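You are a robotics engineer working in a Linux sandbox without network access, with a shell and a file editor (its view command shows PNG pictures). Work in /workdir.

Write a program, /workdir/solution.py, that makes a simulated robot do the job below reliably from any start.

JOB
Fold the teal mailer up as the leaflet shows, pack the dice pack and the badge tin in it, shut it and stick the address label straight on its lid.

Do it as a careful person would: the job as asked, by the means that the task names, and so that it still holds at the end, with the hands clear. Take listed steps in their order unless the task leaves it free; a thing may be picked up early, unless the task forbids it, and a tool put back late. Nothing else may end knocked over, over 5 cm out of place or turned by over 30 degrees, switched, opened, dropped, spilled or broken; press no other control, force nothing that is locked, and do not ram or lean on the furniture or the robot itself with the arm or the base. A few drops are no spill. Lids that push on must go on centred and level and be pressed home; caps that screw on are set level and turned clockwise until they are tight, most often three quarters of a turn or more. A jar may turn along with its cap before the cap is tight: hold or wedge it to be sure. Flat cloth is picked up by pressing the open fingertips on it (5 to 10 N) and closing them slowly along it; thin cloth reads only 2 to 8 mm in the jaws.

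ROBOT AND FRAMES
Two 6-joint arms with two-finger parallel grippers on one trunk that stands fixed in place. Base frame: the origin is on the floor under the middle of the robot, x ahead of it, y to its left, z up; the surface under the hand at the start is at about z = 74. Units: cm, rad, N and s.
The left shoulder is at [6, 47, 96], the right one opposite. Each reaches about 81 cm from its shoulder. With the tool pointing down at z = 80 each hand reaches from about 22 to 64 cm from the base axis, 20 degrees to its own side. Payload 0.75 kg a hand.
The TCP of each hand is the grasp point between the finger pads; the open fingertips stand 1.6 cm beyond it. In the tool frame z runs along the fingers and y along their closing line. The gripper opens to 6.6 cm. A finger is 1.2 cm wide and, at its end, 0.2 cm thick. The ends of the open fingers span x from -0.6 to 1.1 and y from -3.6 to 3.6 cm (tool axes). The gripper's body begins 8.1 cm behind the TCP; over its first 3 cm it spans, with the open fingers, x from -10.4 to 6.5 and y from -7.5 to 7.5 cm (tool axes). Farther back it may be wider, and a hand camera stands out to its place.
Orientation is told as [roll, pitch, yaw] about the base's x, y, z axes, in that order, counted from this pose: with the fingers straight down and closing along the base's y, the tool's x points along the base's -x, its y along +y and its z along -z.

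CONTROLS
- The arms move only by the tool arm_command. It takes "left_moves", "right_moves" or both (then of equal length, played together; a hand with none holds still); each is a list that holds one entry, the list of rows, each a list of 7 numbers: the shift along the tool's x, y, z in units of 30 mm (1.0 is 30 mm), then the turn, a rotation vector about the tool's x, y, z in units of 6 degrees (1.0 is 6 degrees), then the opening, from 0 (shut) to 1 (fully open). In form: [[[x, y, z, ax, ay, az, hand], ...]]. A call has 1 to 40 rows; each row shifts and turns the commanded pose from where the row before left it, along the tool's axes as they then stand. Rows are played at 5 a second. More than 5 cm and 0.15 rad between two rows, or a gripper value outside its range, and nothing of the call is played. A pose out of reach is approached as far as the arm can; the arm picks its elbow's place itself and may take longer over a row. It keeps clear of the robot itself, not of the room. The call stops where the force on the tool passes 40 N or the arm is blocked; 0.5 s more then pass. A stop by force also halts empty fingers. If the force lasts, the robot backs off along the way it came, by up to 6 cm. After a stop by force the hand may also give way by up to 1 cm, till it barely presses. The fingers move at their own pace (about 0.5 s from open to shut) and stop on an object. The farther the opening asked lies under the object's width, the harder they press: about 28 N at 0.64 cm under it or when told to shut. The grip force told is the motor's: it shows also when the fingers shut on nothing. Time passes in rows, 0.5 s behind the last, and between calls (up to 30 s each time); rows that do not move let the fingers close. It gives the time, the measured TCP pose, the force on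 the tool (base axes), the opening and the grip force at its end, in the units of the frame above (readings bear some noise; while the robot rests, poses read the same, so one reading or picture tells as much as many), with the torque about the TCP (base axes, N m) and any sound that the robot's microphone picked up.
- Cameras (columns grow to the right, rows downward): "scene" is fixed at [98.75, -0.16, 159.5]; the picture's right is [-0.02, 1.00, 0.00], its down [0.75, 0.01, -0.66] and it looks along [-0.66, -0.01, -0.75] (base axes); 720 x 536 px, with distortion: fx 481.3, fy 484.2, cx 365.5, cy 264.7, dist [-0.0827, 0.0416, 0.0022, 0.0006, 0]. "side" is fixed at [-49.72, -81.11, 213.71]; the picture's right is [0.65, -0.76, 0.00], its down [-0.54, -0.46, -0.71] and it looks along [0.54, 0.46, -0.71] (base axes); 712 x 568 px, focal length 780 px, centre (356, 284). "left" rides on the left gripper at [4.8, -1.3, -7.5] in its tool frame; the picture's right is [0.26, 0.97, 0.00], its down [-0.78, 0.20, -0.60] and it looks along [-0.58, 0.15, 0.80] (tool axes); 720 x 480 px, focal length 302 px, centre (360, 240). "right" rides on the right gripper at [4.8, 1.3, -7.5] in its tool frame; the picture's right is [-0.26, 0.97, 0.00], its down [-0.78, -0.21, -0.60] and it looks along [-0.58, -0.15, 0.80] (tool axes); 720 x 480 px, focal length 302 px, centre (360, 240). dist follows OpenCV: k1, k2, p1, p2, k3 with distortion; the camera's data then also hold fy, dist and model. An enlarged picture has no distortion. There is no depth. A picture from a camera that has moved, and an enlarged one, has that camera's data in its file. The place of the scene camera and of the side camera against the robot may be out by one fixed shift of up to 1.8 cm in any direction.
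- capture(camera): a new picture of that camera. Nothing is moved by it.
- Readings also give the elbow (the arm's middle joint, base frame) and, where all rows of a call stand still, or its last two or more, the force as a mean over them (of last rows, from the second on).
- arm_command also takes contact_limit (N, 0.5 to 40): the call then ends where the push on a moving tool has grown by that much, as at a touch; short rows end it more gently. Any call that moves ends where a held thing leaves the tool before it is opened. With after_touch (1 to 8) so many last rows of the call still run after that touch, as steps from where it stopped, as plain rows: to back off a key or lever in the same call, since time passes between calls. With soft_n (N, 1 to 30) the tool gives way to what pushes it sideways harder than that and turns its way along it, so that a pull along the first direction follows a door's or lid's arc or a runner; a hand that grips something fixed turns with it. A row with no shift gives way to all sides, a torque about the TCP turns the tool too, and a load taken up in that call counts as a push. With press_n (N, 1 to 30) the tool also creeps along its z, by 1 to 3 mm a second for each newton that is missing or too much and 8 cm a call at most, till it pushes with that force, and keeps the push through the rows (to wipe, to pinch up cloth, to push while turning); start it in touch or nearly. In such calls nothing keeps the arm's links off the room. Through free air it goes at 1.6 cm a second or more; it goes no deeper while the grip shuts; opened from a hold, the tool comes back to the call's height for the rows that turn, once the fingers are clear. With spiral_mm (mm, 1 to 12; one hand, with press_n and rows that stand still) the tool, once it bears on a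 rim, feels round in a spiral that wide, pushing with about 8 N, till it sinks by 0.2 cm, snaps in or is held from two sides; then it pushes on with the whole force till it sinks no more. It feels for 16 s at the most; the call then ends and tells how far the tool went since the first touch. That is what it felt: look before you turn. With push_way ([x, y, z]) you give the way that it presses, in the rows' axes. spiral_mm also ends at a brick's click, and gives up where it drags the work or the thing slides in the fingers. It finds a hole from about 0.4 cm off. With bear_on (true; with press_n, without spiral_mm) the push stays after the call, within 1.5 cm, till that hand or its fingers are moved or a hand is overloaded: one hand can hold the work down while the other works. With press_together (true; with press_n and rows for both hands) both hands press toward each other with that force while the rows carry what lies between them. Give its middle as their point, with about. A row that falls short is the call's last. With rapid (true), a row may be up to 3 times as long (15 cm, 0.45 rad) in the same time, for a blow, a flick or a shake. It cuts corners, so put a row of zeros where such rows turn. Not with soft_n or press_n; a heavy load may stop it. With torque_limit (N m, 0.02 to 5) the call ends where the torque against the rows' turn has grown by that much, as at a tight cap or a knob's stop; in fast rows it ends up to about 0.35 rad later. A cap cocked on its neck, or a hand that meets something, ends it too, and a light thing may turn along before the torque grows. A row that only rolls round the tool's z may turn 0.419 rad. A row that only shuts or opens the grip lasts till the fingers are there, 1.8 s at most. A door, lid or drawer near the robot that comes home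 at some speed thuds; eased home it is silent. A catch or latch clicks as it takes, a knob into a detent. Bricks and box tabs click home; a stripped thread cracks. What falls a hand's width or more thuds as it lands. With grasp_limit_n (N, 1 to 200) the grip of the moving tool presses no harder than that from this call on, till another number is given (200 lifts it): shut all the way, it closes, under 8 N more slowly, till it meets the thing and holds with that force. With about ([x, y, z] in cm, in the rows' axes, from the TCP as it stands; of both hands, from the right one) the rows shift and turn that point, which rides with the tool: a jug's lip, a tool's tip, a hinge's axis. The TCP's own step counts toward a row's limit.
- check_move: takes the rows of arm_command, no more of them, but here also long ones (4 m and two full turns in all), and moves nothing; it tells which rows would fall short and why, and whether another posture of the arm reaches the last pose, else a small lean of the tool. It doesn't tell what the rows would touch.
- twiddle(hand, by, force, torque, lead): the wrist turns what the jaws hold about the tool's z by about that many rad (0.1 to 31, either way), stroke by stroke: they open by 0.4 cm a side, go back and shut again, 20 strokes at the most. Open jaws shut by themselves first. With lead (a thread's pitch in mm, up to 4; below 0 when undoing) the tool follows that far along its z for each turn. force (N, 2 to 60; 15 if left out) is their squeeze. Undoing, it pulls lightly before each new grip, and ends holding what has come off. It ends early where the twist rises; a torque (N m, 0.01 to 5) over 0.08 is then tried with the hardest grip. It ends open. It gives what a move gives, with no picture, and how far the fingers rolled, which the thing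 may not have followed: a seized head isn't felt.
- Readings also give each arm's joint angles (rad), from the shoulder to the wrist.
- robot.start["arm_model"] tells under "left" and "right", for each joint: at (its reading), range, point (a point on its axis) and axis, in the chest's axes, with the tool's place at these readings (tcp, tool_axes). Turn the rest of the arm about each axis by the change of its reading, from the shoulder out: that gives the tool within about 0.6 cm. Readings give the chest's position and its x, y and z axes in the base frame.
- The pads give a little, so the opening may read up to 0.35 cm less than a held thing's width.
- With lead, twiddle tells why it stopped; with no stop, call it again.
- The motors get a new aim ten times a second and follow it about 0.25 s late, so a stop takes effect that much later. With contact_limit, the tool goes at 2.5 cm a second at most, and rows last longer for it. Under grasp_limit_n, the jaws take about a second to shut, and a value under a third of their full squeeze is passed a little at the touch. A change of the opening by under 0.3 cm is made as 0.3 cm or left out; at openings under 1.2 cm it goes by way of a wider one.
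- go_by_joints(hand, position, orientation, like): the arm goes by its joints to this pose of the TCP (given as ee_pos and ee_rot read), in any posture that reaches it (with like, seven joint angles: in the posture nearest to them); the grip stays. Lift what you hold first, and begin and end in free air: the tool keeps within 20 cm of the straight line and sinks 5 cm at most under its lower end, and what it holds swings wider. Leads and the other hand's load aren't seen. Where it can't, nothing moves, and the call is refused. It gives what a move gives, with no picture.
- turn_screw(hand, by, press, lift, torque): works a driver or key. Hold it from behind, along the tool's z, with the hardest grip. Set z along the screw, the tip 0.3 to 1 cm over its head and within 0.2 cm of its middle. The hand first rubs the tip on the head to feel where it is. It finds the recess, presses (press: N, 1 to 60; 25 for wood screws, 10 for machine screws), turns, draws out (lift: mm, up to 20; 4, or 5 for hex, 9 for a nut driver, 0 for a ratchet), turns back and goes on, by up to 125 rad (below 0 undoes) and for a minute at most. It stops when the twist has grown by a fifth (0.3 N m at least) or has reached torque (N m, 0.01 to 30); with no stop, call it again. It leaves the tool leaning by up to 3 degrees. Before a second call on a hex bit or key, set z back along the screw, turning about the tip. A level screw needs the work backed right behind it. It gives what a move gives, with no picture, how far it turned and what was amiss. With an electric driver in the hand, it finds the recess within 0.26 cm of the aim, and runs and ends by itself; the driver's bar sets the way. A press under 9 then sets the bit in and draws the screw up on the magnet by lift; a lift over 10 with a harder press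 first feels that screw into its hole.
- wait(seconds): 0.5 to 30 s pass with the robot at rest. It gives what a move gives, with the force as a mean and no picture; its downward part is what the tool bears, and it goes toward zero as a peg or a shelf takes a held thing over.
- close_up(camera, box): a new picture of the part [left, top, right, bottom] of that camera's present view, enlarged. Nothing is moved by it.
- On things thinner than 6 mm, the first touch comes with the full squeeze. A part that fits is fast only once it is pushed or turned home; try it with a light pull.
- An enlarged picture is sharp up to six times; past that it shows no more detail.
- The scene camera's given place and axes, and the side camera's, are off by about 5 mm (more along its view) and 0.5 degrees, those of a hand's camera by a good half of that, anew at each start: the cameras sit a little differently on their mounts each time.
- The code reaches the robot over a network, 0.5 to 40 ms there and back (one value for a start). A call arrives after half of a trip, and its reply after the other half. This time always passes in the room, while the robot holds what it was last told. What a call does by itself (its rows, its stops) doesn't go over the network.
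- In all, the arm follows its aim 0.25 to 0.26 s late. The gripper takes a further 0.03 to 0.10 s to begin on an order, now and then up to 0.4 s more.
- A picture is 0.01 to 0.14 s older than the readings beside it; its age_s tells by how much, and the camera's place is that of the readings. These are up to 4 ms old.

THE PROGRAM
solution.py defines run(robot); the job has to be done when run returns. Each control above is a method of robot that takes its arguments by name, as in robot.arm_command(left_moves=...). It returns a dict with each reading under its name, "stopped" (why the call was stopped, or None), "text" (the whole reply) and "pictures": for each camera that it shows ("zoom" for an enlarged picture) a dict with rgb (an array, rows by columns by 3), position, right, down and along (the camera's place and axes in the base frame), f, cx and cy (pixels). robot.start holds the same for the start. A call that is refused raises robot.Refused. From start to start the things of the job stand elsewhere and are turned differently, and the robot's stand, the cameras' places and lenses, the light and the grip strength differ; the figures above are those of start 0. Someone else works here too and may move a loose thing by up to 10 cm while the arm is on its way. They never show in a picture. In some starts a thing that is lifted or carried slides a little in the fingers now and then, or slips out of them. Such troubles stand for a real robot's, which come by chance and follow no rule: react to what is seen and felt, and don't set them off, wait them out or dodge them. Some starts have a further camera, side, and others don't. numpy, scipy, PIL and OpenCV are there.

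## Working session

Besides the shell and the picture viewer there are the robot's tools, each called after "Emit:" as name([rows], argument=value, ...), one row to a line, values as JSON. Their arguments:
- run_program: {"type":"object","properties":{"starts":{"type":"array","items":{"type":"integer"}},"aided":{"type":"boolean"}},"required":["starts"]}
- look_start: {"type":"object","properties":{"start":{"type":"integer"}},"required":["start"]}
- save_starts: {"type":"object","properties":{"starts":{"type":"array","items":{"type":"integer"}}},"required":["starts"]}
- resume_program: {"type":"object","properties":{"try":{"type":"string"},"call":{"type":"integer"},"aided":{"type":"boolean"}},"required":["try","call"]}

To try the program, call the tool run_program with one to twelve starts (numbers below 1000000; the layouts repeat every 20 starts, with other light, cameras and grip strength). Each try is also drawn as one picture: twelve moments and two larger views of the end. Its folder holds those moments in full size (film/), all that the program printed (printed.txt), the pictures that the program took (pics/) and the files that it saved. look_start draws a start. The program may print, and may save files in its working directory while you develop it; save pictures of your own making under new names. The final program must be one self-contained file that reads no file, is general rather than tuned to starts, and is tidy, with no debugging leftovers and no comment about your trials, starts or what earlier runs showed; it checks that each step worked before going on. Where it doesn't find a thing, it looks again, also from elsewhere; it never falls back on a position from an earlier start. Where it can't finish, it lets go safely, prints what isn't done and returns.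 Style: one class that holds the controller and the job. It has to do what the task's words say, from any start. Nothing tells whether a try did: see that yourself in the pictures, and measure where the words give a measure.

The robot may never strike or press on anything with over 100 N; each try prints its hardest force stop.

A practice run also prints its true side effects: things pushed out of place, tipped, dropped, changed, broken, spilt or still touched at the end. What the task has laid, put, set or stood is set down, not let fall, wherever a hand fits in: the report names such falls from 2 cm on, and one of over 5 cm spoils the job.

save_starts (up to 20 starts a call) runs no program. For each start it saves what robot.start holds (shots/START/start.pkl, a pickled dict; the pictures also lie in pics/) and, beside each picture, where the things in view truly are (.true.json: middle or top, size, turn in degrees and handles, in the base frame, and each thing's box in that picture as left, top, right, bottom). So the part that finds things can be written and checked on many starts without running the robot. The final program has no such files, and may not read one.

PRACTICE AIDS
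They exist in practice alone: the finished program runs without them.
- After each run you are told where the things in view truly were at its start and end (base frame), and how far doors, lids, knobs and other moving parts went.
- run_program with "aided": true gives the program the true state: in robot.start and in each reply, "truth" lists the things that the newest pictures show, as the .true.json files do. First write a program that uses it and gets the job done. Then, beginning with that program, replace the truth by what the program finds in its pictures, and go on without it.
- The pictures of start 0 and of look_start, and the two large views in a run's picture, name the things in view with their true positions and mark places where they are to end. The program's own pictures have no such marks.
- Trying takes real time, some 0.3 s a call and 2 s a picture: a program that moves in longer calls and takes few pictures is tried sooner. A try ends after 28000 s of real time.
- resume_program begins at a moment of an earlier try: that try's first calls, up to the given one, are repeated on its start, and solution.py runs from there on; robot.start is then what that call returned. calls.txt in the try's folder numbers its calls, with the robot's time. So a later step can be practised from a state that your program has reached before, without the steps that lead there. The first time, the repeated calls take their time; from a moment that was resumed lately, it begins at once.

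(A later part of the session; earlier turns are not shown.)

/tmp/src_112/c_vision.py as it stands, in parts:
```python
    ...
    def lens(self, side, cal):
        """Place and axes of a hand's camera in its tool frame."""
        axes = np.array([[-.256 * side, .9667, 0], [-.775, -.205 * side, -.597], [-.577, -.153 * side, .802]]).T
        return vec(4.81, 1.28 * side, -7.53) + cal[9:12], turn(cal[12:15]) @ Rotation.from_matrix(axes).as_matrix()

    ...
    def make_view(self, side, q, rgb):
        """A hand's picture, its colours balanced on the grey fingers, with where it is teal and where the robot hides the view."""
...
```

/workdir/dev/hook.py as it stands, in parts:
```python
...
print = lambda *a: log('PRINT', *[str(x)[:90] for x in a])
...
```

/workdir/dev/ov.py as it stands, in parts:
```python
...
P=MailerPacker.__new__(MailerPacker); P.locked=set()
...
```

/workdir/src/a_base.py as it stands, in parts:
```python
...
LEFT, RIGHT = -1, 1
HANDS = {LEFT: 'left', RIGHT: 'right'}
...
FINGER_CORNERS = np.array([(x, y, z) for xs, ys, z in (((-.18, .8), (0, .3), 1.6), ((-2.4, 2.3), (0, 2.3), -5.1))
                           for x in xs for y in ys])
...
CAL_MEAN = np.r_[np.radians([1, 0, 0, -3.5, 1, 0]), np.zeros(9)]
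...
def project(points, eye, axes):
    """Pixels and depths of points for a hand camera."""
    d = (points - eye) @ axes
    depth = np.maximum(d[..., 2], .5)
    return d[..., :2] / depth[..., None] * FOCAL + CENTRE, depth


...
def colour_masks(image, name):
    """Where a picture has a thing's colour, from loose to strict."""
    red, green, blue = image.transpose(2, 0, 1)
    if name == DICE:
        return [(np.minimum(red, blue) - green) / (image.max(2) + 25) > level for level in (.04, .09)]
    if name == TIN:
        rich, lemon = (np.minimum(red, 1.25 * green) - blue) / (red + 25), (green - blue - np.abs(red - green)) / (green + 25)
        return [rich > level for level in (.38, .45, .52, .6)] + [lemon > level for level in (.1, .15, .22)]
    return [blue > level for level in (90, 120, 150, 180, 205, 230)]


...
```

```bash
cd /workdir && cat > dev/light.py <<'E'
import sys; sys.path.insert(0,'/workdir/dev')
from ov import *
rows=[]
files=[(f.split('/')[-3],f) for f in glob.glob('shots/1??/pics/000_left.png')+glob.glob('shots/1??/pics/000_right.png')]
files+=[('r'+f.split('/')[-3].split('start')[1],f) for p in ('080','086','098','107','112') for f in glob.glob(f'runs/{p}_*/pics/000_left.png')+glob.glob(f'runs/{p}_*/pics/000_right.png')]
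for n,f in files:
    side=LEFT if 'left' in f else RIGHT
    rgb=cv2.imread(f)[...,::-1]; P.balance={}; P.reading=dict(left_width=6.59,right_width=6.59); P.cal={k:CAL_MEAN for k in HANDS}
    v=P.make_view(side,np.zeros(6),rgb); im=v['image']; free=v['hidden']<.5
    teal=(v['teal']>.7)&free; wood=(im[...,0]>im[...,2]*1.15)&free&(im[...,0]>90)
    fm=np.zeros(rgb.shape[:2],np.uint8)
    for finger in (-1,1):
        c=project((FINGER_CORNERS+[0,3.3,0])*[1,finger,1],*P.lens(side,CAL_MEAN))[0]; cv2.fillConvexPoly(fm,cv2.convexHull(c.astype(np.int32)),1)
    g=rgb.astype(np.float32).mean(2); noise=np.median(np.abs(g-cv2.GaussianBlur(g,(0,0),1.5))[wood])
    gr=cv2.magnitude(cv2.Sobel(g,5,1,0),cv2.Sobel(g,5,0,1)); sharp=np.percentile(gr,99.7)/np.median(g[wood])
    w=np.median(im[wood],0); t=np.median(im[teal],0) if teal.any() else w*0+1
    rows.append((n+'LR'[side>0],w[1],np.percentile(im[wood][:,2],99),w[0]/w[1],w[2]/w[1],t[1],t[0]/t[1],np.percentile(rgb.max(2)[fm>0],85),noise,sharp,*P.balance[side][[0,2]]))
names='woodG woodB99 wR/G wB/G tealG tR/G finger85 noise sharp balR balB'.split()
for i,nm in enumerate(names,1):
    s=sorted(rows,key=lambda r:r[i]); old=[r[i] for r in rows if r[0][0]=='r']
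    print(nm,'tested %.2f..%.2f'%(min(old),max(old)),'| low',*['%s=%.2f'%(r[0],r[i]) for r in s[:4]],'| high',*['%s=%.2f'%(r[0],r[i]) for r in s[-4:]])
E
python3 dev/light.py
```

```text
woodG tested 127.32..230.94 | low r76L=127.32 r71L=130.77 r83R=137.45 r77L=137.88 | high 106L=238.33 172R=241.91 159R=245.70 158R=248.65
woodB99 tested 126.81..228.24 | low r83R=126.81 r47R=133.43 118L=137.93 r45R=138.20 | high r59L=228.24 106L=229.97 121R=231.71 156L=231.93
wR/G tested 1.04..1.20 | low 172R=1.00 158R=1.03 159R=1.04 r54L=1.04 | high 126L=1.18 r59L=1.19 r71L=1.20 136L=1.24
wB/G tested 0.76..0.84 | low 139R=0.75 126R=0.76 r56R=0.76 r51R=0.76 | high r44L=0.83 r77L=0.84 108L=0.84 173L=0.85
tealG tested 88.02..180.75 | low r76L=88.02 r71L=92.61 r73L=93.14 r77L=96.79 | high 172R=183.08 158R=184.90 175L=199.95 159R=200.16
tR/G tested 0.46..0.56 | low 103L=0.46 116L=0.46 118L=0.46 r63L=0.46 | high r59L=0.52 158R=0.52 136L=0.54 r73L=0.56
finger85 tested 64.00..214.00 | low 137L=52.00 103L=59.00 148L=61.00 120L=62.00 | high 132R=198.00 166R=200.00 172R=209.00 r81R=214.00
noise tested 0.54..1.71 | low 149R=0.52 158R=0.53 r57R=0.54 172R=0.55 | high r56R=1.66 101L=1.70 r70R=1.71 121R=1.74
sharp tested 2.07..4.75 | low 104L=2.04 r41L=2.07 144R=2.09 127R=2.10 | high r47L=4.49 r70R=4.52 150R=4.73 r83L=4.75
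balR tested 0.86..1.12 | low r54L=0.86 r43L=0.89 173R=0.90 152L=0.91 | high 136L=1.10 121R=1.10 r59L=1.11 r71L=1.12
balB tested 0.93..1.14 | low 166R=0.90 109L=0.91 166L=0.91 160R=0.91 | high r78L=1.14 r77L=1.14 107L=1.15 146L=1.15
```

```bash
cd /workdir && python3 - <<'E'
import sys; sys.path.insert(0,'dev'); from sub import *
sub("(90, 120, 150, 180, 205, 230)]", "(90, 120, 150, 180, 205, 225, 240)]")
E
(for g in 1 1.8; do python3 dev/things.py label $g | tail -12; done) > /tmp/o2 2>&1 & python3 dev/dr.py | tail -3; wait; cat /tmp/o2; dev/mk
```

```text
107_start70 391:FALSE 0.36/14.7
112_start74 349:FALSE 0.37/37.0 351:FALSE 0.47/55.0
112_start79 348:FALSE 0.40/13.9
146 met mean 0.967  <.65: 0  <.35: 0  err 0.17
086_start53 364:0.37/30.4
107_start70 393:FALSE 0.36/15.0
112_start74 351:FALSE 0.56/54.0
146 met mean 0.936  <.65: 1  <.35: 0  err 0.17
Traceback (most recent call last):
  File "/workdir/dev/dr.py", line 91, in <module>
    for i in (range(20) if sys.argv[1]=='all' else map(int,sys.argv[1].split(','))):
                           ~~~~~~~~^^^
IndexError: list index out of range
```

Emit:
run_program(starts=[158,159,172,106,136,175,121,103,173,166,137,83], aided=true)

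```text
start 158: the program ran to its end; ended at 1179 s after 426 calls; force stops 0; side effects: none; picture: runs/117_start158/film.png
truly, at the start (base frame, cm): teal mailer middle [31.9, -10.8, 74.1], turned -100.0 degrees; dice pack middle [51.4, 22.6, 74.9], turned 133.0 degrees; teal mailer inside top [32.3, -10.9, 74.3], turned -100.0 degrees; badge tin middle [57.1, 33.7, 74.8], turned -117.0 degrees; address label middle [44.9, -55.4, 81.5], turned -116.0 degrees; teal mailer right back ear middle [38.0, -23.5, 74.1], turned to 0.0 degrees (shut 90.0, open 0.0); teal mailer right outer wall middle [29.7, -22.9, 74.1], turned to -0.0 degrees (shut 90.0, open 0.0); teal mailer right wall top middle [29.1, -26.1, 74.1], turned to 0.0 degrees (shut 90.0, open 0.0); teal mailer right inner wall middle [28.5, -29.3, 74.1], turned to 0.0 degrees (shut 90.0, open 0.0); teal mailer left front ear middle [25.9, 1.9, 74.1], turned to -0.0 degrees (shut 90.0, open 0.0); teal mailer left wall top middle [34.8, 4.5, 74.1], turned to 0.0 degrees (shut 90.0, open 0.0); teal mailer left inner wall middle [35.3, 7.7, 74.1], turned to 0.0 degrees (shut 90.0, open 0.0); teal mailer right lid wing middle [46.4, -24.0, 74.1], turned to 0.0 degrees (shut 90.0, open 0.0); teal mailer left outer wall middle [34.2, 1.3, 74.1], turned to -0.0 degrees (shut 90.0, open 0.0); teal mailer back wall middle [40.2, -12.3, 74.1], turned to -0.0 degrees (shut 90.0, open 0.0); teal mailer right front ear middle [21.8, -20.5, 74.1], turned to -0.0 degrees (shut 90.0, open 0.0)
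truly, at the end (base frame, cm): teal mailer middle [37.3, 2.3, 74.1], turned -92.0 degrees; dice pack middle [36.7, 5.7, 75.2], turned 178.0 degrees; teal mailer inside top [37.7, 2.3, 74.3], turned -92.0 degrees; badge tin middle [36.9, -0.7, 75.1], turned -79.0 degrees; address label middle [36.9, 0.5, 80.0], turned -92.0 degrees; teal mailer left wall top middle [37.7, 11.3, 80.0], turned to 93.2 degrees (shut 90.0, open 0.0); teal mailer left front ear middle [34.7, 11.4, 77.0], turned to 89.5 degrees (shut 90.0, open 0.0); teal mailer left outer wall middle [37.7, 11.6, 77.1], turned to 89.5 degrees (shut 90.0, open 0.0); teal mailer left lid wing middle [37.8, 10.2, 77.7], turned to 97.5 degrees (shut 90.0, open 0.0); teal mailer left inner wall middle [37.7, 10.9, 77.1], turned to 86.1 degrees (shut 90.0, open 0.0); teal mailer right wall top middle [37.0, -6.7, 80.0], turned to 93.2 degrees (shut 90.0, open 0.0); teal mailer left back ear middle [40.7, 11.2, 76.9], turned to 89.5 degrees (shut 90.0, open 0.0); lead plug middle [41.4, 38.6, 74.7], turned -90.0 degrees; teal mailer right outer wall middle [37.0, -7.1, 77.1], turned to 89.5 degrees (shut 90.0, open 0.0); motor lead middle [29.1, 42.2, 74.3]; teal mailer right inner wall middle [37.0, -6.3, 77.1], turned to 86.1 degrees (shut 90.0, open 0.0)
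truly, parts that move: teal mailer right back ear turns from 90 (shut) to 0 (open) degrees: 0 at the start, -73.9 to 161.9 on the way, 89.5 at the end; teal mailer right outer wall turns from 90 (shut) to 0 (open) degrees: -0 at the start, -2.6 to 90.5 on the way, 89.5 at the end; teal mailer right wall top turns from 90 (shut) to 0 (open) degrees: 0 at the start, -0.7 to 98.7 on the way, 93.2 at the end; teal mailer right inner wall turns from 90 (shut) to 0 (open) degrees: 0 at the start, -0.2 to 109.8 on the way, 86.1 at the end; teal mailer left front ear turns from 90 (shut) to 0 (open) degrees: -0 at the start, -66.9 to 162.5 on the way, 89.5 at the end; teal mailer left wall top turns from 90 (shut) to 0 (open) degrees: 0 at the start, -0.7 to 94.8 on the way, 93.2 at the end; teal mailer left inner wall turns from 90 (shut) to 0 (open) degrees: 0 at the start, 0 to 109.3 on the way, 86.1 at the end; teal mailer right lid wing turns from 90 (shut) to 0 (open) degrees: 0 at the start, 0 to 170.9 on the way, 99.2 at the end

start 159: the program ran to its end; ended at 1092 s after 389 calls; force stops 0; side effects: none; picture: runs/117_start159/film.png
truly, at the start (base frame, cm): teal mailer middle [26.3, 1.6, 74.1], turned -94.0 degrees; dice pack middle [56.9, 47.5, 74.9], turned 98.0 degrees; teal mailer inside top [26.7, 1.6, 74.3], turned -94.0 degrees; badge tin middle [32.8, 37.9, 74.8], turned -72.0 degrees; address label middle [34.2, -36.1, 81.5], turned -107.0 degrees; teal mailer right outer wall middle [25.6, -10.7, 74.1], turned to -0.0 degrees (shut 90.0, open 0.0); teal mailer back wall middle [34.7, 1.1, 74.1], turned to -0.0 degrees (shut 90.0, open 0.0); teal mailer right back ear middle [33.8, -10.2, 74.1], turned to 0.0 degrees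 (shut 90.0, open 0.0); teal mailer right wall top middle [25.4, -13.9, 74.1], turned to 0.0 degrees (shut 90.0, open 0.0); teal mailer front wall middle [18.0, 2.1, 74.1], turned to -0.0 degrees (shut 90.0, open 0.0); teal mailer right front ear middle [17.4, -9.2, 74.1], turned to -0.0 degrees (shut 90.0, open 0.0); teal mailer right inner wall middle [25.2, -17.2, 74.1], turned to 0.0 degrees (shut 90.0, open 0.0); teal mailer right lid wing middle [42.3, -9.7, 74.1], turned to 0.0 degrees (shut 90.0, open 0.0); teal mailer lid middle [42.9, 0.6, 74.1], turned to -0.0 degrees (shut 90.0, open 0.0); teal mailer left back ear middle [35.2, 12.5, 74.1], turned to 0.0 degrees (shut 90.0, open 0.0); teal mailer left outer wall middle [27.1, 13.9, 74.1], turned to -0.0 degrees (shut 90.0, open 0.0)
truly, at the end (base frame, cm): teal mailer middle [38.6, 2.3, 74.1], turned -93.0 degrees; dice pack middle [38.5, 5.8, 75.2], turned 178.0 degrees; teal mailer inside top [39.0, 2.3, 74.3], turned -93.0 degrees; badge tin middle [38.1, -0.7, 75.1], turned 166.0 degrees; address label middle [38.5, 0.7, 80.0], turned -92.0 degrees; teal mailer left wall top middle [39.0, 11.3, 80.0], turned to 92.4 degrees (shut 90.0, open 0.0); label feeder middle [38.8, -37.5, 77.7], turned -107.0 degrees; teal mailer left front ear middle [36.0, 11.5, 77.0], turned to 89.5 degrees (shut 90.0, open 0.0); teal mailer left outer wall middle [39.0, 11.6, 77.1], turned to 89.5 degrees (shut 90.0, open 0.0); teal mailer left inner wall middle [39.0, 10.9, 77.1], turned to 86.9 degrees (shut 90.0, open 0.0); teal mailer left lid wing middle [39.1, 10.1, 77.7], turned to 100.1 degrees (shut 90.0, open 0.0); teal mailer right wall top middle [38.1, -6.7, 80.0], turned to 93.0 degrees (shut 90.0, open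 0.0); teal mailer left back ear middle [42.0, 11.1, 76.9], turned to 89.5 degrees (shut 90.0, open 0.0); teal mailer right outer wall middle [38.1, -7.0, 77.1], turned to 89.5 degrees (shut 90.0, open 0.0); teal mailer right inner wall middle [38.1, -6.3, 77.1], turned to 86.3 degrees (shut 90.0, open 0.0); teal mailer right lid wing middle [38.2, -5.5, 77.7], turned to 100.0 degrees (shut 90.0, open 0.0)
truly, parts that move: teal mailer right outer wall turns from 90 (shut) to 0 (open) degrees: -0 at the start, -4.1 to 90.4 on the way, 89.5 at the end; teal mailer back wall turns from 90 (shut) to 0 (open) degrees: -0 at the start, -0.1 to 162.2 on the way, 91.1 at the end; teal mailer right back ear turns from 90 (shut) to 0 (open) degrees: 0 at the start, -76.8 to 150.6 on the way, 89.5 at the end; teal mailer right wall top turns from 90 (shut) to 0 (open) degrees: 0 at the start, -0.8 to 98.6 on the way, 93 at the end; teal mailer front wall turns from 90 (shut) to 0 (open) degrees: -0 at the start, -0 to 158.6 on the way, 89.4 at the end; teal mailer right front ear turns from 90 (shut) to 0 (open) degrees: -0 at the start, -64.4 to 163.4 on the way, 89.5 at the end; teal mailer right inner wall turns from 90 (shut) to 0 (open) degrees: 0 at the start, 0 to 109.5 on the way, 86.3 at the end; teal mailer right lid wing turns from 90 (shut) to 0 (open) degrees: 0 at the start, 0 to 172 on the way, 100 at the end

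start 172: the program ran to its end; ended at 1253 s after 440 calls; force stops 0; side effects: none; picture: runs/117_start172/film.png
truly, at the start (base frame, cm): teal mailer middle [25.9, -0.2, 74.1], turned -101.0 degrees; dice pack middle [37.2, 44.0, 74.9], turned 9.0 degrees; teal mailer inside top [26.3, -0.3, 74.3], turned -101.0 degrees; badge tin middle [55.6, 44.2, 74.8], turned 43.0 degrees; address label middle [53.5, -39.4, 81.5], turned -98.0 degrees; teal mailer back wall middle [34.1, -1.8, 74.1], turned to -0.0 degrees (shut 90.0, open 0.0); teal mailer right back ear middle [31.7, -13.0, 74.1], turned to 0.0 degrees (shut 90.0, open 0.0); teal mailer lid middle [42.1, -3.5, 74.1], turned to -0.0 degrees (shut 90.0, open 0.0); teal mailer right lid wing middle [40.1, -13.6, 74.1], turned to 0.0 degrees (shut 90.0, open 0.0); teal mailer right outer wall middle [23.5, -12.2, 74.1], turned to -0.0 degrees (shut 90.0, open 0.0); teal mailer right wall top middle [22.8, -15.5, 74.1], turned to 0.0 degrees (shut 90.0, open 0.0); teal mailer tuck flap middle [49.8, -5.0, 74.1], turned to -0.0 degrees (shut 90.0, open 0.0); teal mailer left back ear middle [36.2, 9.3, 74.1], turned to 0.0 degrees (shut 90.0, open 0.0); teal mailer right inner wall middle [22.2, -18.6, 74.1], turned to 0.0 degrees (shut 90.0, open 0.0); teal mailer left lid wing middle [44.2, 6.7, 74.1], turned to 0.0 degrees (shut 90.0, open 0.0); teal mailer front wall middle [17.7, 1.5, 74.1], turned to -0.0 degrees (shut 90.0, open 0.0)
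truly, at the end (base frame, cm): teal mailer middle [37.4, 2.1, 74.1], turned -93.0 degrees; dice pack middle [37.8, 5.4, 75.2], turned 178.0 degrees; teal mailer inside top [37.8, 2.1, 74.3], turned -93.0 degrees; badge tin middle [37.1, -1.1, 75.1], turned 22.0 degrees; address label middle [37.5, 0.3, 80.0], turned -94.0 degrees; teal mailer left wall top middle [37.8, 11.1, 80.0], turned to 91.7 degrees (shut 90.0, open 0.0); teal mailer left front ear middle [34.8, 11.2, 77.0], turned to 89.5 degrees (shut 90.0, open 0.0); teal mailer left outer wall middle [37.8, 11.4, 77.1], turned to 89.5 degrees (shut 90.0, open 0.0); teal mailer right wall top middle [37.0, -6.9, 80.0], turned to 93.6 degrees (shut 90.0, open 0.0); teal mailer left inner wall middle [37.8, 10.7, 77.1], turned to 87.6 degrees (shut 90.0, open 0.0); teal mailer left lid wing middle [37.9, 9.9, 77.7], turned to 99.7 degrees (shut 90.0, open 0.0); teal mailer left back ear middle [40.8, 10.9, 76.9], turned to 89.5 degrees (shut 90.0, open 0.0); teal mailer right outer wall middle [37.0, -7.3, 77.1], turned to 89.5 degrees (shut 90.0, open 0.0); teal mailer right inner wall middle [37.0, -6.6, 77.1], turned to 85.7 degrees (shut 90.0, open 0.0); teal mailer right lid wing middle [37.2, -5.7, 77.7], turned to 99.9 degrees (shut 90.0, open 0.0); teal mailer right back ear middle [40.0, -7.1, 76.9], turned to 89.5 degrees (shut 90.0, open 0.0)
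truly, parts that move: teal mailer back wall turns from 90 (shut) to 0 (open) degrees: -0 at the start, -0.1 to 161.6 on the way, 91 at the end; teal mailer right back ear turns from 90 (shut) to 0 (open) degrees: 0 at the start, -74.9 to 140 on the way, 89.5 at the end; teal mailer lid turns from 90 (shut) to 0 (open) degrees: -0 at the start, -6.9 to 91.5 on the way, 91.5 at the end; teal mailer right lid wing turns from 90 (shut) to 0 (open) degrees: 0 at the start, 0 to 172 on the way, 99.9 at the end; teal mailer right outer wall turns from 90 (shut) to 0 (open) degrees: -0 at the start, -2.7 to 90.5 on the way, 89.5 at the end; teal mailer right wall top turns from 90 (shut) to 0 (open) degrees: 0 at the start, -0.6 to 99 on the way, 93.6 at the end; teal mailer tuck flap turns from 90 (shut) to 0 (open) degrees: -0 at the start, -0.3 to 116.1 on the way, 88.1 at the end; teal mailer left back ear turns from 90 (shut) to 0 (open) degrees: 0 at the start, -74.9 to 148.2 on the way, 89.5 at the end

start 106: the program ran to its end; ended at 1107 s after 387 calls; force stops 0; side effects: none; picture: runs/117_start106/film.png
truly, at the start (base frame, cm): teal mailer middle [32.2, -1.2, 74.1], turned -113.0 degrees; dice pack middle [42.4, 33.5, 74.9], turned 9.0 degrees; teal mailer inside top [32.5, -1.3, 74.3], turned -113.0 degrees; badge tin middle [57.3, 32.7, 74.8], turned -35.0 degrees; address label middle [37.5, -49.5, 81.5], turned -79.0 degrees; teal mailer left inner wall middle [39.6, 16.1, 74.1], turned to 0.0 degrees (shut 90.0, open 0.0); teal mailer left wall top middle [38.4, 13.1, 74.1], turned to 0.0 degrees (shut 90.0, open 0.0); teal mailer left front ear middle [29.1, 12.5, 74.1], turned to -0.0 degrees (shut 90.0, open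 0.0); teal mailer left outer wall middle [37.0, 10.1, 74.1], turned to -0.0 degrees (shut 90.0, open 0.0); teal mailer right outer wall middle [27.3, -12.5, 74.1], turned to -0.0 degrees (shut 90.0, open 0.0); teal mailer left back ear middle [44.2, 6.0, 74.1], turned to 0.0 degrees (shut 90.0, open 0.0); teal mailer right wall top middle [26.0, -15.5, 74.1], turned to 0.0 degrees (shut 90.0, open 0.0); teal mailer right front ear middle [20.1, -8.3, 74.1], turned to -0.0 degrees (shut 90.0, open 0.0); teal mailer right back ear middle [35.2, -14.9, 74.1], turned to 0.0 degrees (shut 90.0, open 0.0); teal mailer right inner wall middle [24.7, -18.4, 74.1], turned to 0.0 degrees (shut 90.0, open 0.0); teal mailer front wall middle [24.5, 2.1, 74.1], turned to 0.0 degrees (shut 90.0, open 0.0)
truly, at the end (base frame, cm): teal mailer middle [37.6, 2.2, 74.1], turned -90.0 degrees; dice pack middle [37.5, 5.8, 75.2], turned -180.0 degrees; teal mailer inside top [38.0, 2.2, 74.3], turned -90.0 degrees; badge tin middle [36.6, -0.8, 75.1], turned 6.0 degrees; address label middle [37.1, 0.5, 80.0], turned -90.0 degrees; teal mailer left wall top middle [37.6, 11.3, 80.0], turned to 92.8 degrees (shut 90.0, open 0.0); teal mailer left front ear middle [34.6, 11.3, 77.0], turned to 89.5 degrees (shut 90.0, open 0.0); teal mailer left outer wall middle [37.6, 11.6, 77.1], turned to 89.5 degrees (shut 90.0, open 0.0); teal mailer left inner wall middle [37.6, 10.9, 77.1], turned to 86.5 degrees (shut 90.0, open 0.0); teal mailer left lid wing middle [37.7, 10.1, 77.7], turned to 100.1 degrees (shut 90.0, open 0.0); teal mailer right wall top middle [37.5, -6.8, 80.0], turned to 93.6 degrees (shut 90.0, open 0.0); teal mailer left back ear middle [40.6, 11.2, 76.9], turned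 to 89.5 degrees (shut 90.0, open 0.0); teal mailer right front ear middle [34.5, -6.7, 77.0], turned to 89.5 degrees (shut 90.0, open 0.0); teal mailer right outer wall middle [37.5, -7.1, 77.1], turned to 89.5 degrees (shut 90.0, open 0.0); teal mailer right inner wall middle [37.5, -6.4, 77.1], turned to 85.7 degrees (shut 90.0, open 0.0); teal mailer right lid wing middle [37.6, -5.6, 77.7], turned to 100.1 degrees (shut 90.0, open 0.0)
truly, parts that move: teal mailer left inner wall turns from 90 (shut) to 0 (open) degrees: 0 at the start, -2.1 to 109.8 on the way, 86.5 at the end; teal mailer left wall top turns from 90 (shut) to 0 (open) degrees: 0 at the start, -0.4 to 96.4 on the way, 92.8 at the end; teal mailer left front ear turns from 90 (shut) to 0 (open) degrees: -0 at the start, -68.7 to 155.9 on the way, 89.5 at the end; teal mailer left outer wall turns from 90 (shut) to 0 (open) degrees: -0 at the start, -0.1 to 90.4 on the way, 89.5 at the end; teal mailer right outer wall turns from 90 (shut) to 0 (open) degrees: -0 at the start, -2.8 to 90.4 on the way, 89.5 at the end; teal mailer left back ear turns from 90 (shut) to 0 (open) degrees: 0 at the start, -78.1 to 145.2 on the way, 89.5 at the end; teal mailer right wall top turns from 90 (shut) to 0 (open) degrees: 0 at the start, -0.8 to 98.9 on the way, 93.6 at the end; teal mailer right front ear turns from 90 (shut) to 0 (open) degrees: -0 at the start, -68.7 to 166.5 on the way, 89.5 at the end

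start 136: the program ran to its end; ended at 1091 s after 391 calls; force stops 0; side effects: none; picture: runs/117_start136/film.png
truly, at the start (base frame, cm): teal mailer middle [33.5, 6.7, 74.1], turned -95.0 degrees; dice pack middle [35.8, 42.8, 74.9], turned -21.0 degrees; teal mailer inside top [33.8, 6.7, 74.3], turned -95.0 degrees; badge tin middle [61.4, 44.0, 74.8], turned -141.0 degrees; address label middle [37.2, -42.1, 81.5], turned -81.0 degrees; teal mailer left inner wall middle [35.0, 25.4, 74.1], turned to 0.0 degrees (shut 90.0, open 0.0); teal mailer left wall top middle [34.8, 22.2, 74.1], turned to 0.0 degrees (shut 90.0, open 0.0); teal mailer left outer wall middle [34.5, 18.9, 74.1], turned to -0.0 degrees (shut 90.0, open 0.0); teal mailer left back ear middle [42.6, 17.3, 74.1], turned to 0.0 degrees (shut 90.0, open 0.0); teal mailer left front ear middle [26.2, 18.7, 74.1], turned to -0.0 degrees (shut 90.0, open 0.0); teal mailer right outer wall middle [32.4, -5.6, 74.1], turned to -0.0 degrees (shut 90.0, open 0.0); teal mailer right back ear middle [40.7, -5.3, 74.1], turned to 0.0 degrees (shut 90.0, open 0.0); teal mailer right wall top middle [32.1, -8.8, 74.1], turned to 0.0 degrees (shut 90.0, open 0.0); teal mailer right inner wall middle [31.9, -12.1, 74.1], turned to 0.0 degrees (shut 90.0, open 0.0); teal mailer back wall middle [41.8, 6.0, 74.1], turned to -0.0 degrees (shut 90.0, open 0.0); teal mailer right front ear middle [24.3, -3.9, 74.1], turned to -0.0 degrees (shut 90.0, open 0.0)
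truly, at the end (base frame, cm): teal mailer middle [38.0, 2.4, 74.1], turned -89.0 degrees; dice pack middle [37.0, 6.0, 75.2], turned -179.0 degrees; teal mailer inside top [38.4, 2.4, 74.3], turned -89.0 degrees; badge tin middle [37.4, -0.8, 75.1], turned -159.0 degrees; address label middle [38.2, 0.4, 80.0], turned -90.0 degrees; teal mailer left wall top middle [37.9, 11.5, 80.0], turned to 92.0 degrees (shut 90.0, open 0.0); teal mailer left front ear middle [34.9, 11.4, 77.0], turned to 89.5 degrees (shut 90.0, open 0.0); teal mailer left outer wall middle [37.9, 11.8, 77.1], turned to 89.5 degrees (shut 90.0, open 0.0); teal mailer left inner wall middle [37.9, 11.1, 77.1], turned to 87.3 degrees (shut 90.0, open 0.0); teal mailer left lid wing middle [38.0, 10.3, 77.7], turned to 100.2 degrees (shut 90.0, open 0.0); teal mailer left back ear middle [40.9, 11.5, 76.9], turned to 89.5 degrees (shut 90.0, open 0.0); teal mailer right wall top middle [38.1, -6.6, 80.0], turned to 93.7 degrees (shut 90.0, open 0.0); label feeder middle [42.0, -41.4, 77.7], turned -81.0 degrees; teal mailer right front ear middle [35.0, -6.6, 77.0], turned to 89.5 degrees (shut 90.0, open 0.0); teal mailer right outer wall middle [38.1, -6.9, 77.1], turned to 89.6 degrees (shut 90.0, open 0.0); teal mailer right inner wall middle [38.1, -6.2, 77.1], turned to 85.6 degrees (shut 90.0, open 0.0)
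truly, parts that move: teal mailer left inner wall turns from 90 (shut) to 0 (open) degrees: 0 at the start, 0 to 110.8 on the way, 87.3 at the end; teal mailer left wall top turns from 90 (shut) to 0 (open) degrees: 0 at the start, -0.4 to 94.2 on the way, 92 at the end; teal mailer left outer wall turns from 90 (shut) to 0 (open) degrees: -0 at the start, -0 to 90.4 on the way, 89.5 at the end; teal mailer left back ear turns from 90 (shut) to 0 (open) degrees: 0 at the start, -71.9 to 141.1 on the way, 89.5 at the end; teal mailer left front ear turns from 90 (shut) to 0 (open) degrees: -0 at the start, -58.9 to 157.9 on the way, 89.5 at the end; teal mailer right outer wall turns from 90 (shut) to 0 (open) degrees: -0 at the start, -3.2 to 90.4 on the way, 89.6 at the end; teal mailer right back ear turns from 90 (shut) to 0 (open) degrees: 0 at the start, -71.9 to 155.3 on the way, 89.5 at the end; teal mailer right wall top turns from 90 (shut) to 0 (open) degrees: 0 at the start, -0.6 to 99 on the way, 93.7 at the end

start 175: the program ran to its end; ended at 1220 s after 454 calls; force stops 0; side effects: none; picture: runs/117_start175/film.png
truly, at the start (base frame, cm): teal mailer middle [31.8, -5.1, 74.1], turned -112.0 degrees; dice pack middle [36.4, 32.5, 74.9], turned 113.0 degrees; teal mailer inside top [32.1, -5.2, 74.3], turned -112.0 degrees; badge tin middle [55.5, 29.0, 74.8], turned 66.0 degrees; address label middle [41.0, -41.6, 81.5], turned -119.0 degrees; teal mailer right outer wall middle [27.1, -16.5, 74.1], turned to -0.0 degrees (shut 90.0, open 0.0); teal mailer right back ear middle [35.1, -18.7, 74.1], turned to 0.0 degrees (shut 90.0, open 0.0); teal mailer right wall top middle [25.9, -19.5, 74.1], turned to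 0.0 degrees (shut 90.0, open 0.0); teal mailer left front ear middle [28.5, 8.6, 74.1], turned to -0.0 degrees (shut 90.0, open 0.0); teal mailer back wall middle [39.5, -8.2, 74.1], turned to -0.0 degrees (shut 90.0, open 0.0); teal mailer left wall top middle [37.7, 9.4, 74.1], turned to 0.0 degrees (shut 90.0, open 0.0); teal mailer left inner wall middle [38.9, 12.3, 74.1], turned to 0.0 degrees (shut 90.0, open 0.0); teal mailer left outer wall middle [36.4, 6.3, 74.1], turned to -0.0 degrees (shut 90.0, open 0.0); teal mailer right inner wall middle [24.6, -22.5, 74.1], turned to 0.0 degrees (shut 90.0, open 0.0); teal mailer right lid wing middle [43.2, -20.9, 74.1], turned to 0.0 degrees (shut 90.0, open 0.0); teal mailer front wall middle [24.1, -1.9, 74.1], turned to 0.0 degrees (shut 90.0, open 0.0)
truly, at the end (base frame, cm): teal mailer middle [37.1, 2.5, 74.1], turned -92.0 degrees; dice pack middle [37.0, 6.2, 75.2], turned 0.0 degrees; teal mailer inside top [37.5, 2.5, 74.3], turned -92.0 degrees; badge tin middle [37.0, -0.3, 75.1], turned 100.0 degrees; address label middle [36.9, 0.7, 80.0], turned -92.0 degrees; teal mailer left wall top middle [37.4, 11.5, 80.0], turned to 92.6 degrees (shut 90.0, open 0.0); teal mailer left front ear middle [34.3, 11.6, 77.0], turned to 89.5 degrees (shut 90.0, open 0.0); teal mailer left outer wall middle [37.4, 11.8, 77.1], turned to 89.5 degrees (shut 90.0, open 0.0); teal mailer left lid wing middle [37.4, 10.3, 77.7], turned to 100.0 degrees (shut 90.0, open 0.0); teal mailer left inner wall middle [37.4, 11.1, 77.1], turned to 86.7 degrees (shut 90.0, open 0.0); teal mailer right wall top middle [36.8, -6.5, 80.0], turned to 93.1 degrees (shut 90.0, open 0.0); teal mailer left back ear middle [40.3,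 11.4, 76.9], turned to 89.5 degrees (shut 90.0, open 0.0); teal mailer right outer wall middle [36.8, -6.9, 77.1], turned to 89.5 degrees (shut 90.0, open 0.0); teal mailer right inner wall middle [36.8, -6.2, 77.1], turned to 86.2 degrees (shut 90.0, open 0.0); teal mailer right lid wing middle [36.9, -5.3, 77.7], turned to 99.9 degrees (shut 90.0, open 0.0); teal mailer lid middle [37.1, 2.5, 79.8], turned to 91.5 degrees (shut 90.0, open 0.0)
truly, parts that move: teal mailer right outer wall turns from 90 (shut) to 0 (open) degrees: -0 at the start, -3.8 to 90.5 on the way, 89.5 at the end; teal mailer right back ear turns from 90 (shut) to 0 (open) degrees: 0 at the start, -77 to 151.4 on the way, 89.5 at the end; teal mailer right wall top turns from 90 (shut) to 0 (open) degrees: 0 at the start, -0.8 to 99 on the way, 93.1 at the end; teal mailer left front ear turns from 90 (shut) to 0 (open) degrees: -0 at the start, -63.7 to 153.3 on the way, 89.5 at the end; teal mailer back wall turns from 90 (shut) to 0 (open) degrees: -0 at the start, -0.1 to 162.2 on the way, 91 at the end; teal mailer left wall top turns from 90 (shut) to 0 (open) degrees: 0 at the start, -0.5 to 94.7 on the way, 92.6 at the end; teal mailer left inner wall turns from 90 (shut) to 0 (open) degrees: 0 at the start, -0.2 to 111.3 on the way, 86.7 at the end; teal mailer left outer wall turns from 90 (shut) to 0 (open) degrees: -0 at the start, -0 to 90.4 on the way, 89.5 at the end

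start 121: the program ran to its end; ended at 1158 s after 416 calls; force stops 0; side effects: none; picture: runs/117_start121/film.png
truly, at the start (base frame, cm): teal mailer middle [33.0, -3.9, 74.1], turned -124.0 degrees; dice pack middle [53.3, 37.1, 74.9], turned 18.0 degrees; teal mailer inside top [33.4, -4.1, 74.3], turned -124.0 degrees; badge tin middle [53.7, 27.9, 74.8], turned 176.0 degrees; address label middle [40.5, -47.0, 81.5], turned -75.0 degrees; teal mailer left inner wall middle [43.5, 11.7, 74.1], turned to 0.0 degrees (shut 90.0, open 0.0); teal mailer left wall top middle [41.7, 9.1, 74.1], turned to 0.0 degrees (shut 90.0, open 0.0); teal mailer left front ear middle [32.5, 10.1, 74.1], turned to -0.0 degrees (shut 90.0, open 0.0); teal mailer left outer wall middle [39.9, 6.3, 74.1], turned to -0.0 degrees (shut 90.0, open 0.0); teal mailer right back ear middle [33.6, -17.9, 74.1], turned to 0.0 degrees (shut 90.0, open 0.0); teal mailer right lid wing middle [41.1, -21.7, 74.1], turned to 0.0 degrees (shut 90.0, open 0.0); teal mailer left back ear middle [46.2, 1.0, 74.1], turned to 0.0 degrees (shut 90.0, open 0.0); teal mailer back wall middle [40.0, -8.5, 74.1], turned to -0.0 degrees (shut 90.0, open 0.0); teal mailer lid middle [46.8, -13.1, 74.1], turned to -0.0 degrees (shut 90.0, open 0.0); teal mailer right outer wall middle [26.2, -14.1, 74.1], turned to -0.0 degrees (shut 90.0, open 0.0); teal mailer front wall middle [26.1, 0.7, 74.1], turned to 0.0 degrees (shut 90.0, open 0.0)
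truly, at the end (base frame, cm): teal mailer middle [38.9, 1.9, 74.1], turned -91.0 degrees; dice pack middle [38.8, 5.4, 75.2], turned 0.0 degrees; teal mailer inside top [39.3, 1.9, 74.3], turned -91.0 degrees; badge tin middle [39.0, -0.9, 75.1], turned 47.0 degrees; address label middle [39.3, 0.2, 80.0], turned -91.0 degrees; teal mailer left wall top middle [39.1, 10.9, 80.0], turned to 92.9 degrees (shut 90.0, open 0.0); teal mailer left front ear middle [36.1, 11.0, 77.0], turned to 89.5 degrees (shut 90.0, open 0.0); teal mailer left outer wall middle [39.1, 11.3, 77.1], turned to 89.5 degrees (shut 90.0, open 0.0); teal mailer right wall top middle [38.7, -7.1, 80.0], turned to 93.3 degrees (shut 90.0, open 0.0); teal mailer left inner wall middle [39.1, 10.6, 77.1], turned to 86.4 degrees (shut 90.0, open 0.0); teal mailer left lid wing middle [39.2, 9.7, 77.7], turned to 100.0 degrees (shut 90.0, open 0.0); teal mailer left back ear middle [42.1, 10.8, 76.9], turned to 89.5 degrees (shut 90.0, open 0.0); teal mailer right front ear middle [35.6, -7.0, 77.0], turned to 89.5 degrees (shut 90.0, open 0.0); teal mailer right outer wall middle [38.7, -7.4, 77.1], turned to 89.5 degrees (shut 90.0, open 0.0); teal mailer right inner wall middle [38.7, -6.7, 77.1], turned to 86.0 degrees (shut 90.0, open 0.0); teal mailer right lid wing middle [38.8, -5.9, 77.7], turned to 99.2 degrees (shut 90.0, open 0.0)
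truly, parts that move: teal mailer left inner wall turns from 90 (shut) to 0 (open) degrees: 0 at the start, 0 to 110.1 on the way, 86.4 at the end; teal mailer left wall top turns from 90 (shut) to 0 (open) degrees: 0 at the start, -0.3 to 94.6 on the way, 92.9 at the end; teal mailer left front ear turns from 90 (shut) to 0 (open) degrees: -0 at the start, -68.3 to 156.3 on the way, 89.5 at the end; teal mailer left outer wall turns from 90 (shut) to 0 (open) degrees: -0 at the start, -0 to 90.5 on the way, 89.5 at the end; teal mailer right back ear turns from 90 (shut) to 0 (open) degrees: 0 at the start, -71.3 to 147.4 on the way, 89.5 at the end; teal mailer right lid wing turns from 90 (shut) to 0 (open) degrees: 0 at the start, -2.4 to 170.7 on the way, 99.2 at the end; teal mailer left back ear turns from 90 (shut) to 0 (open) degrees: 0 at the start, -71.3 to 148.3 on the way, 89.5 at the end; teal mailer back wall turns from 90 (shut) to 0 (open) degrees: -0 at the start, -0.1 to 160.6 on the way, 91 at the end

start 103: the program ran to its end; ended at 1397 s after 461 calls; force stops 0; side effects: none; picture: runs/117_start103/film.png
truly, at the start (base frame, cm): teal mailer middle [28.5, 1.1, 74.1], turned -72.0 degrees; dice pack middle [57.3, 46.5, 74.9], turned -69.0 degrees; teal mailer inside top [28.9, 1.2, 74.3], turned -72.0 degrees; badge tin middle [42.8, 43.5, 74.8], turned -7.0 degrees; address label middle [38.6, -39.0, 81.5], turned -59.0 degrees; teal mailer right outer wall middle [32.4, -10.6, 74.1], turned to -0.0 degrees (shut 90.0, open 0.0); teal mailer right back ear middle [39.9, -7.1, 74.1], turned to 0.0 degrees (shut 90.0, open 0.0); teal mailer right wall top middle [33.4, -13.7, 74.1], turned to 0.0 degrees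 (shut 90.0, open 0.0); teal mailer right inner wall middle [34.4, -16.8, 74.1], turned to 0.0 degrees (shut 90.0, open 0.0); teal mailer left lid wing middle [41.0, 16.1, 74.1], turned to 0.0 degrees (shut 90.0, open 0.0); teal mailer right front ear middle [24.3, -12.3, 74.1], turned to -0.0 degrees (shut 90.0, open 0.0); teal mailer back wall middle [36.5, 3.7, 74.1], turned to -0.0 degrees (shut 90.0, open 0.0); teal mailer right lid wing middle [47.5, -3.5, 74.1], turned to 0.0 degrees (shut 90.0, open 0.0); teal mailer front wall middle [20.6, -1.5, 74.1], turned to 0.0 degrees (shut 90.0, open 0.0); teal mailer left back ear middle [32.8, 14.5, 74.1], turned to 0.0 degrees (shut 90.0, open 0.0); teal mailer lid middle [44.2, 6.3, 74.1], turned to -0.0 degrees (shut 90.0, open 0.0)
truly, at the end (base frame, cm): teal mailer middle [38.1, 2.7, 74.1], turned -98.0 degrees; dice pack middle [37.5, 6.7, 75.2], turned -5.0 degrees; teal mailer inside top [38.5, 2.6, 74.3], turned -98.0 degrees; badge tin middle [40.5, 0.2, 75.1], turned -89.0 degrees; address label middle [38.6, -39.0, 81.5], turned -59.0 degrees; teal mailer left lid wing middle [38.9, 10.5, 81.1], turned to 99.0 degrees (shut 90.0, open 0.0); teal mailer tuck flap middle [34.0, 3.2, 88.2], turned to -39.7 degrees (shut 90.0, open 0.0); teal mailer left wall top middle [39.3, 11.6, 80.1], turned to 90.2 degrees (shut 90.0, open 0.0); label feeder middle [42.8, -36.5, 77.7], turned -59.0 degrees; teal mailer left outer wall middle [39.4, 12.0, 77.1], turned to 89.5 degrees (shut 90.0, open 0.0); teal mailer left inner wall middle [39.3, 11.2, 77.2], turned to 89.1 degrees (shut 90.0, open 0.0); teal mailer right wall top middle [37.0, -6.3, 80.0], turned to 92.7 degrees (shut 90.0, open 0.0); teal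 mailer right lid wing middle [36.9, -5.0, 81.1], turned to 99.9 degrees (shut 90.0, open 0.0); teal mailer left back ear middle [42.3, 11.2, 76.9], turned to 89.5 degrees (shut 90.0, open 0.0); teal mailer lid middle [39.1, 2.6, 82.9], turned to 56.7 degrees (shut 90.0, open 0.0); teal mailer right outer wall middle [36.9, -6.6, 77.1], turned to 89.5 degrees (shut 90.0, open 0.0)
truly, parts that move: teal mailer right outer wall turns from 90 (shut) to 0 (open) degrees: -0 at the start, -4.1 to 90.5 on the way, 89.5 at the end; teal mailer right back ear turns from 90 (shut) to 0 (open) degrees: 0 at the start, -74.8 to 161.9 on the way, 89.5 at the end; teal mailer right wall top turns from 90 (shut) to 0 (open) degrees: 0 at the start, -0.8 to 99.1 on the way, 92.7 at the end; teal mailer right inner wall turns from 90 (shut) to 0 (open) degrees: 0 at the start, 0 to 109.6 on the way, 86.6 at the end; teal mailer left lid wing turns from 90 (shut) to 0 (open) degrees: 0 at the start, -7.1 to 171.5 on the way, 99 at the end; teal mailer right front ear turns from 90 (shut) to 0 (open) degrees: -0 at the start, -66.2 to 159.2 on the way, 89.5 at the end; teal mailer back wall turns from 90 (shut) to 0 (open) degrees: -0 at the start, -0.1 to 161.7 on the way, 88.7 at the end; teal mailer right lid wing turns from 90 (shut) to 0 (open) degrees: 0 at the start, 0 to 172 on the way, 99.9 at the end

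start 173: the program ran to its end; ended at 1091 s after 390 calls; force stops 0; side effects: none; picture: runs/117_start173/film.png
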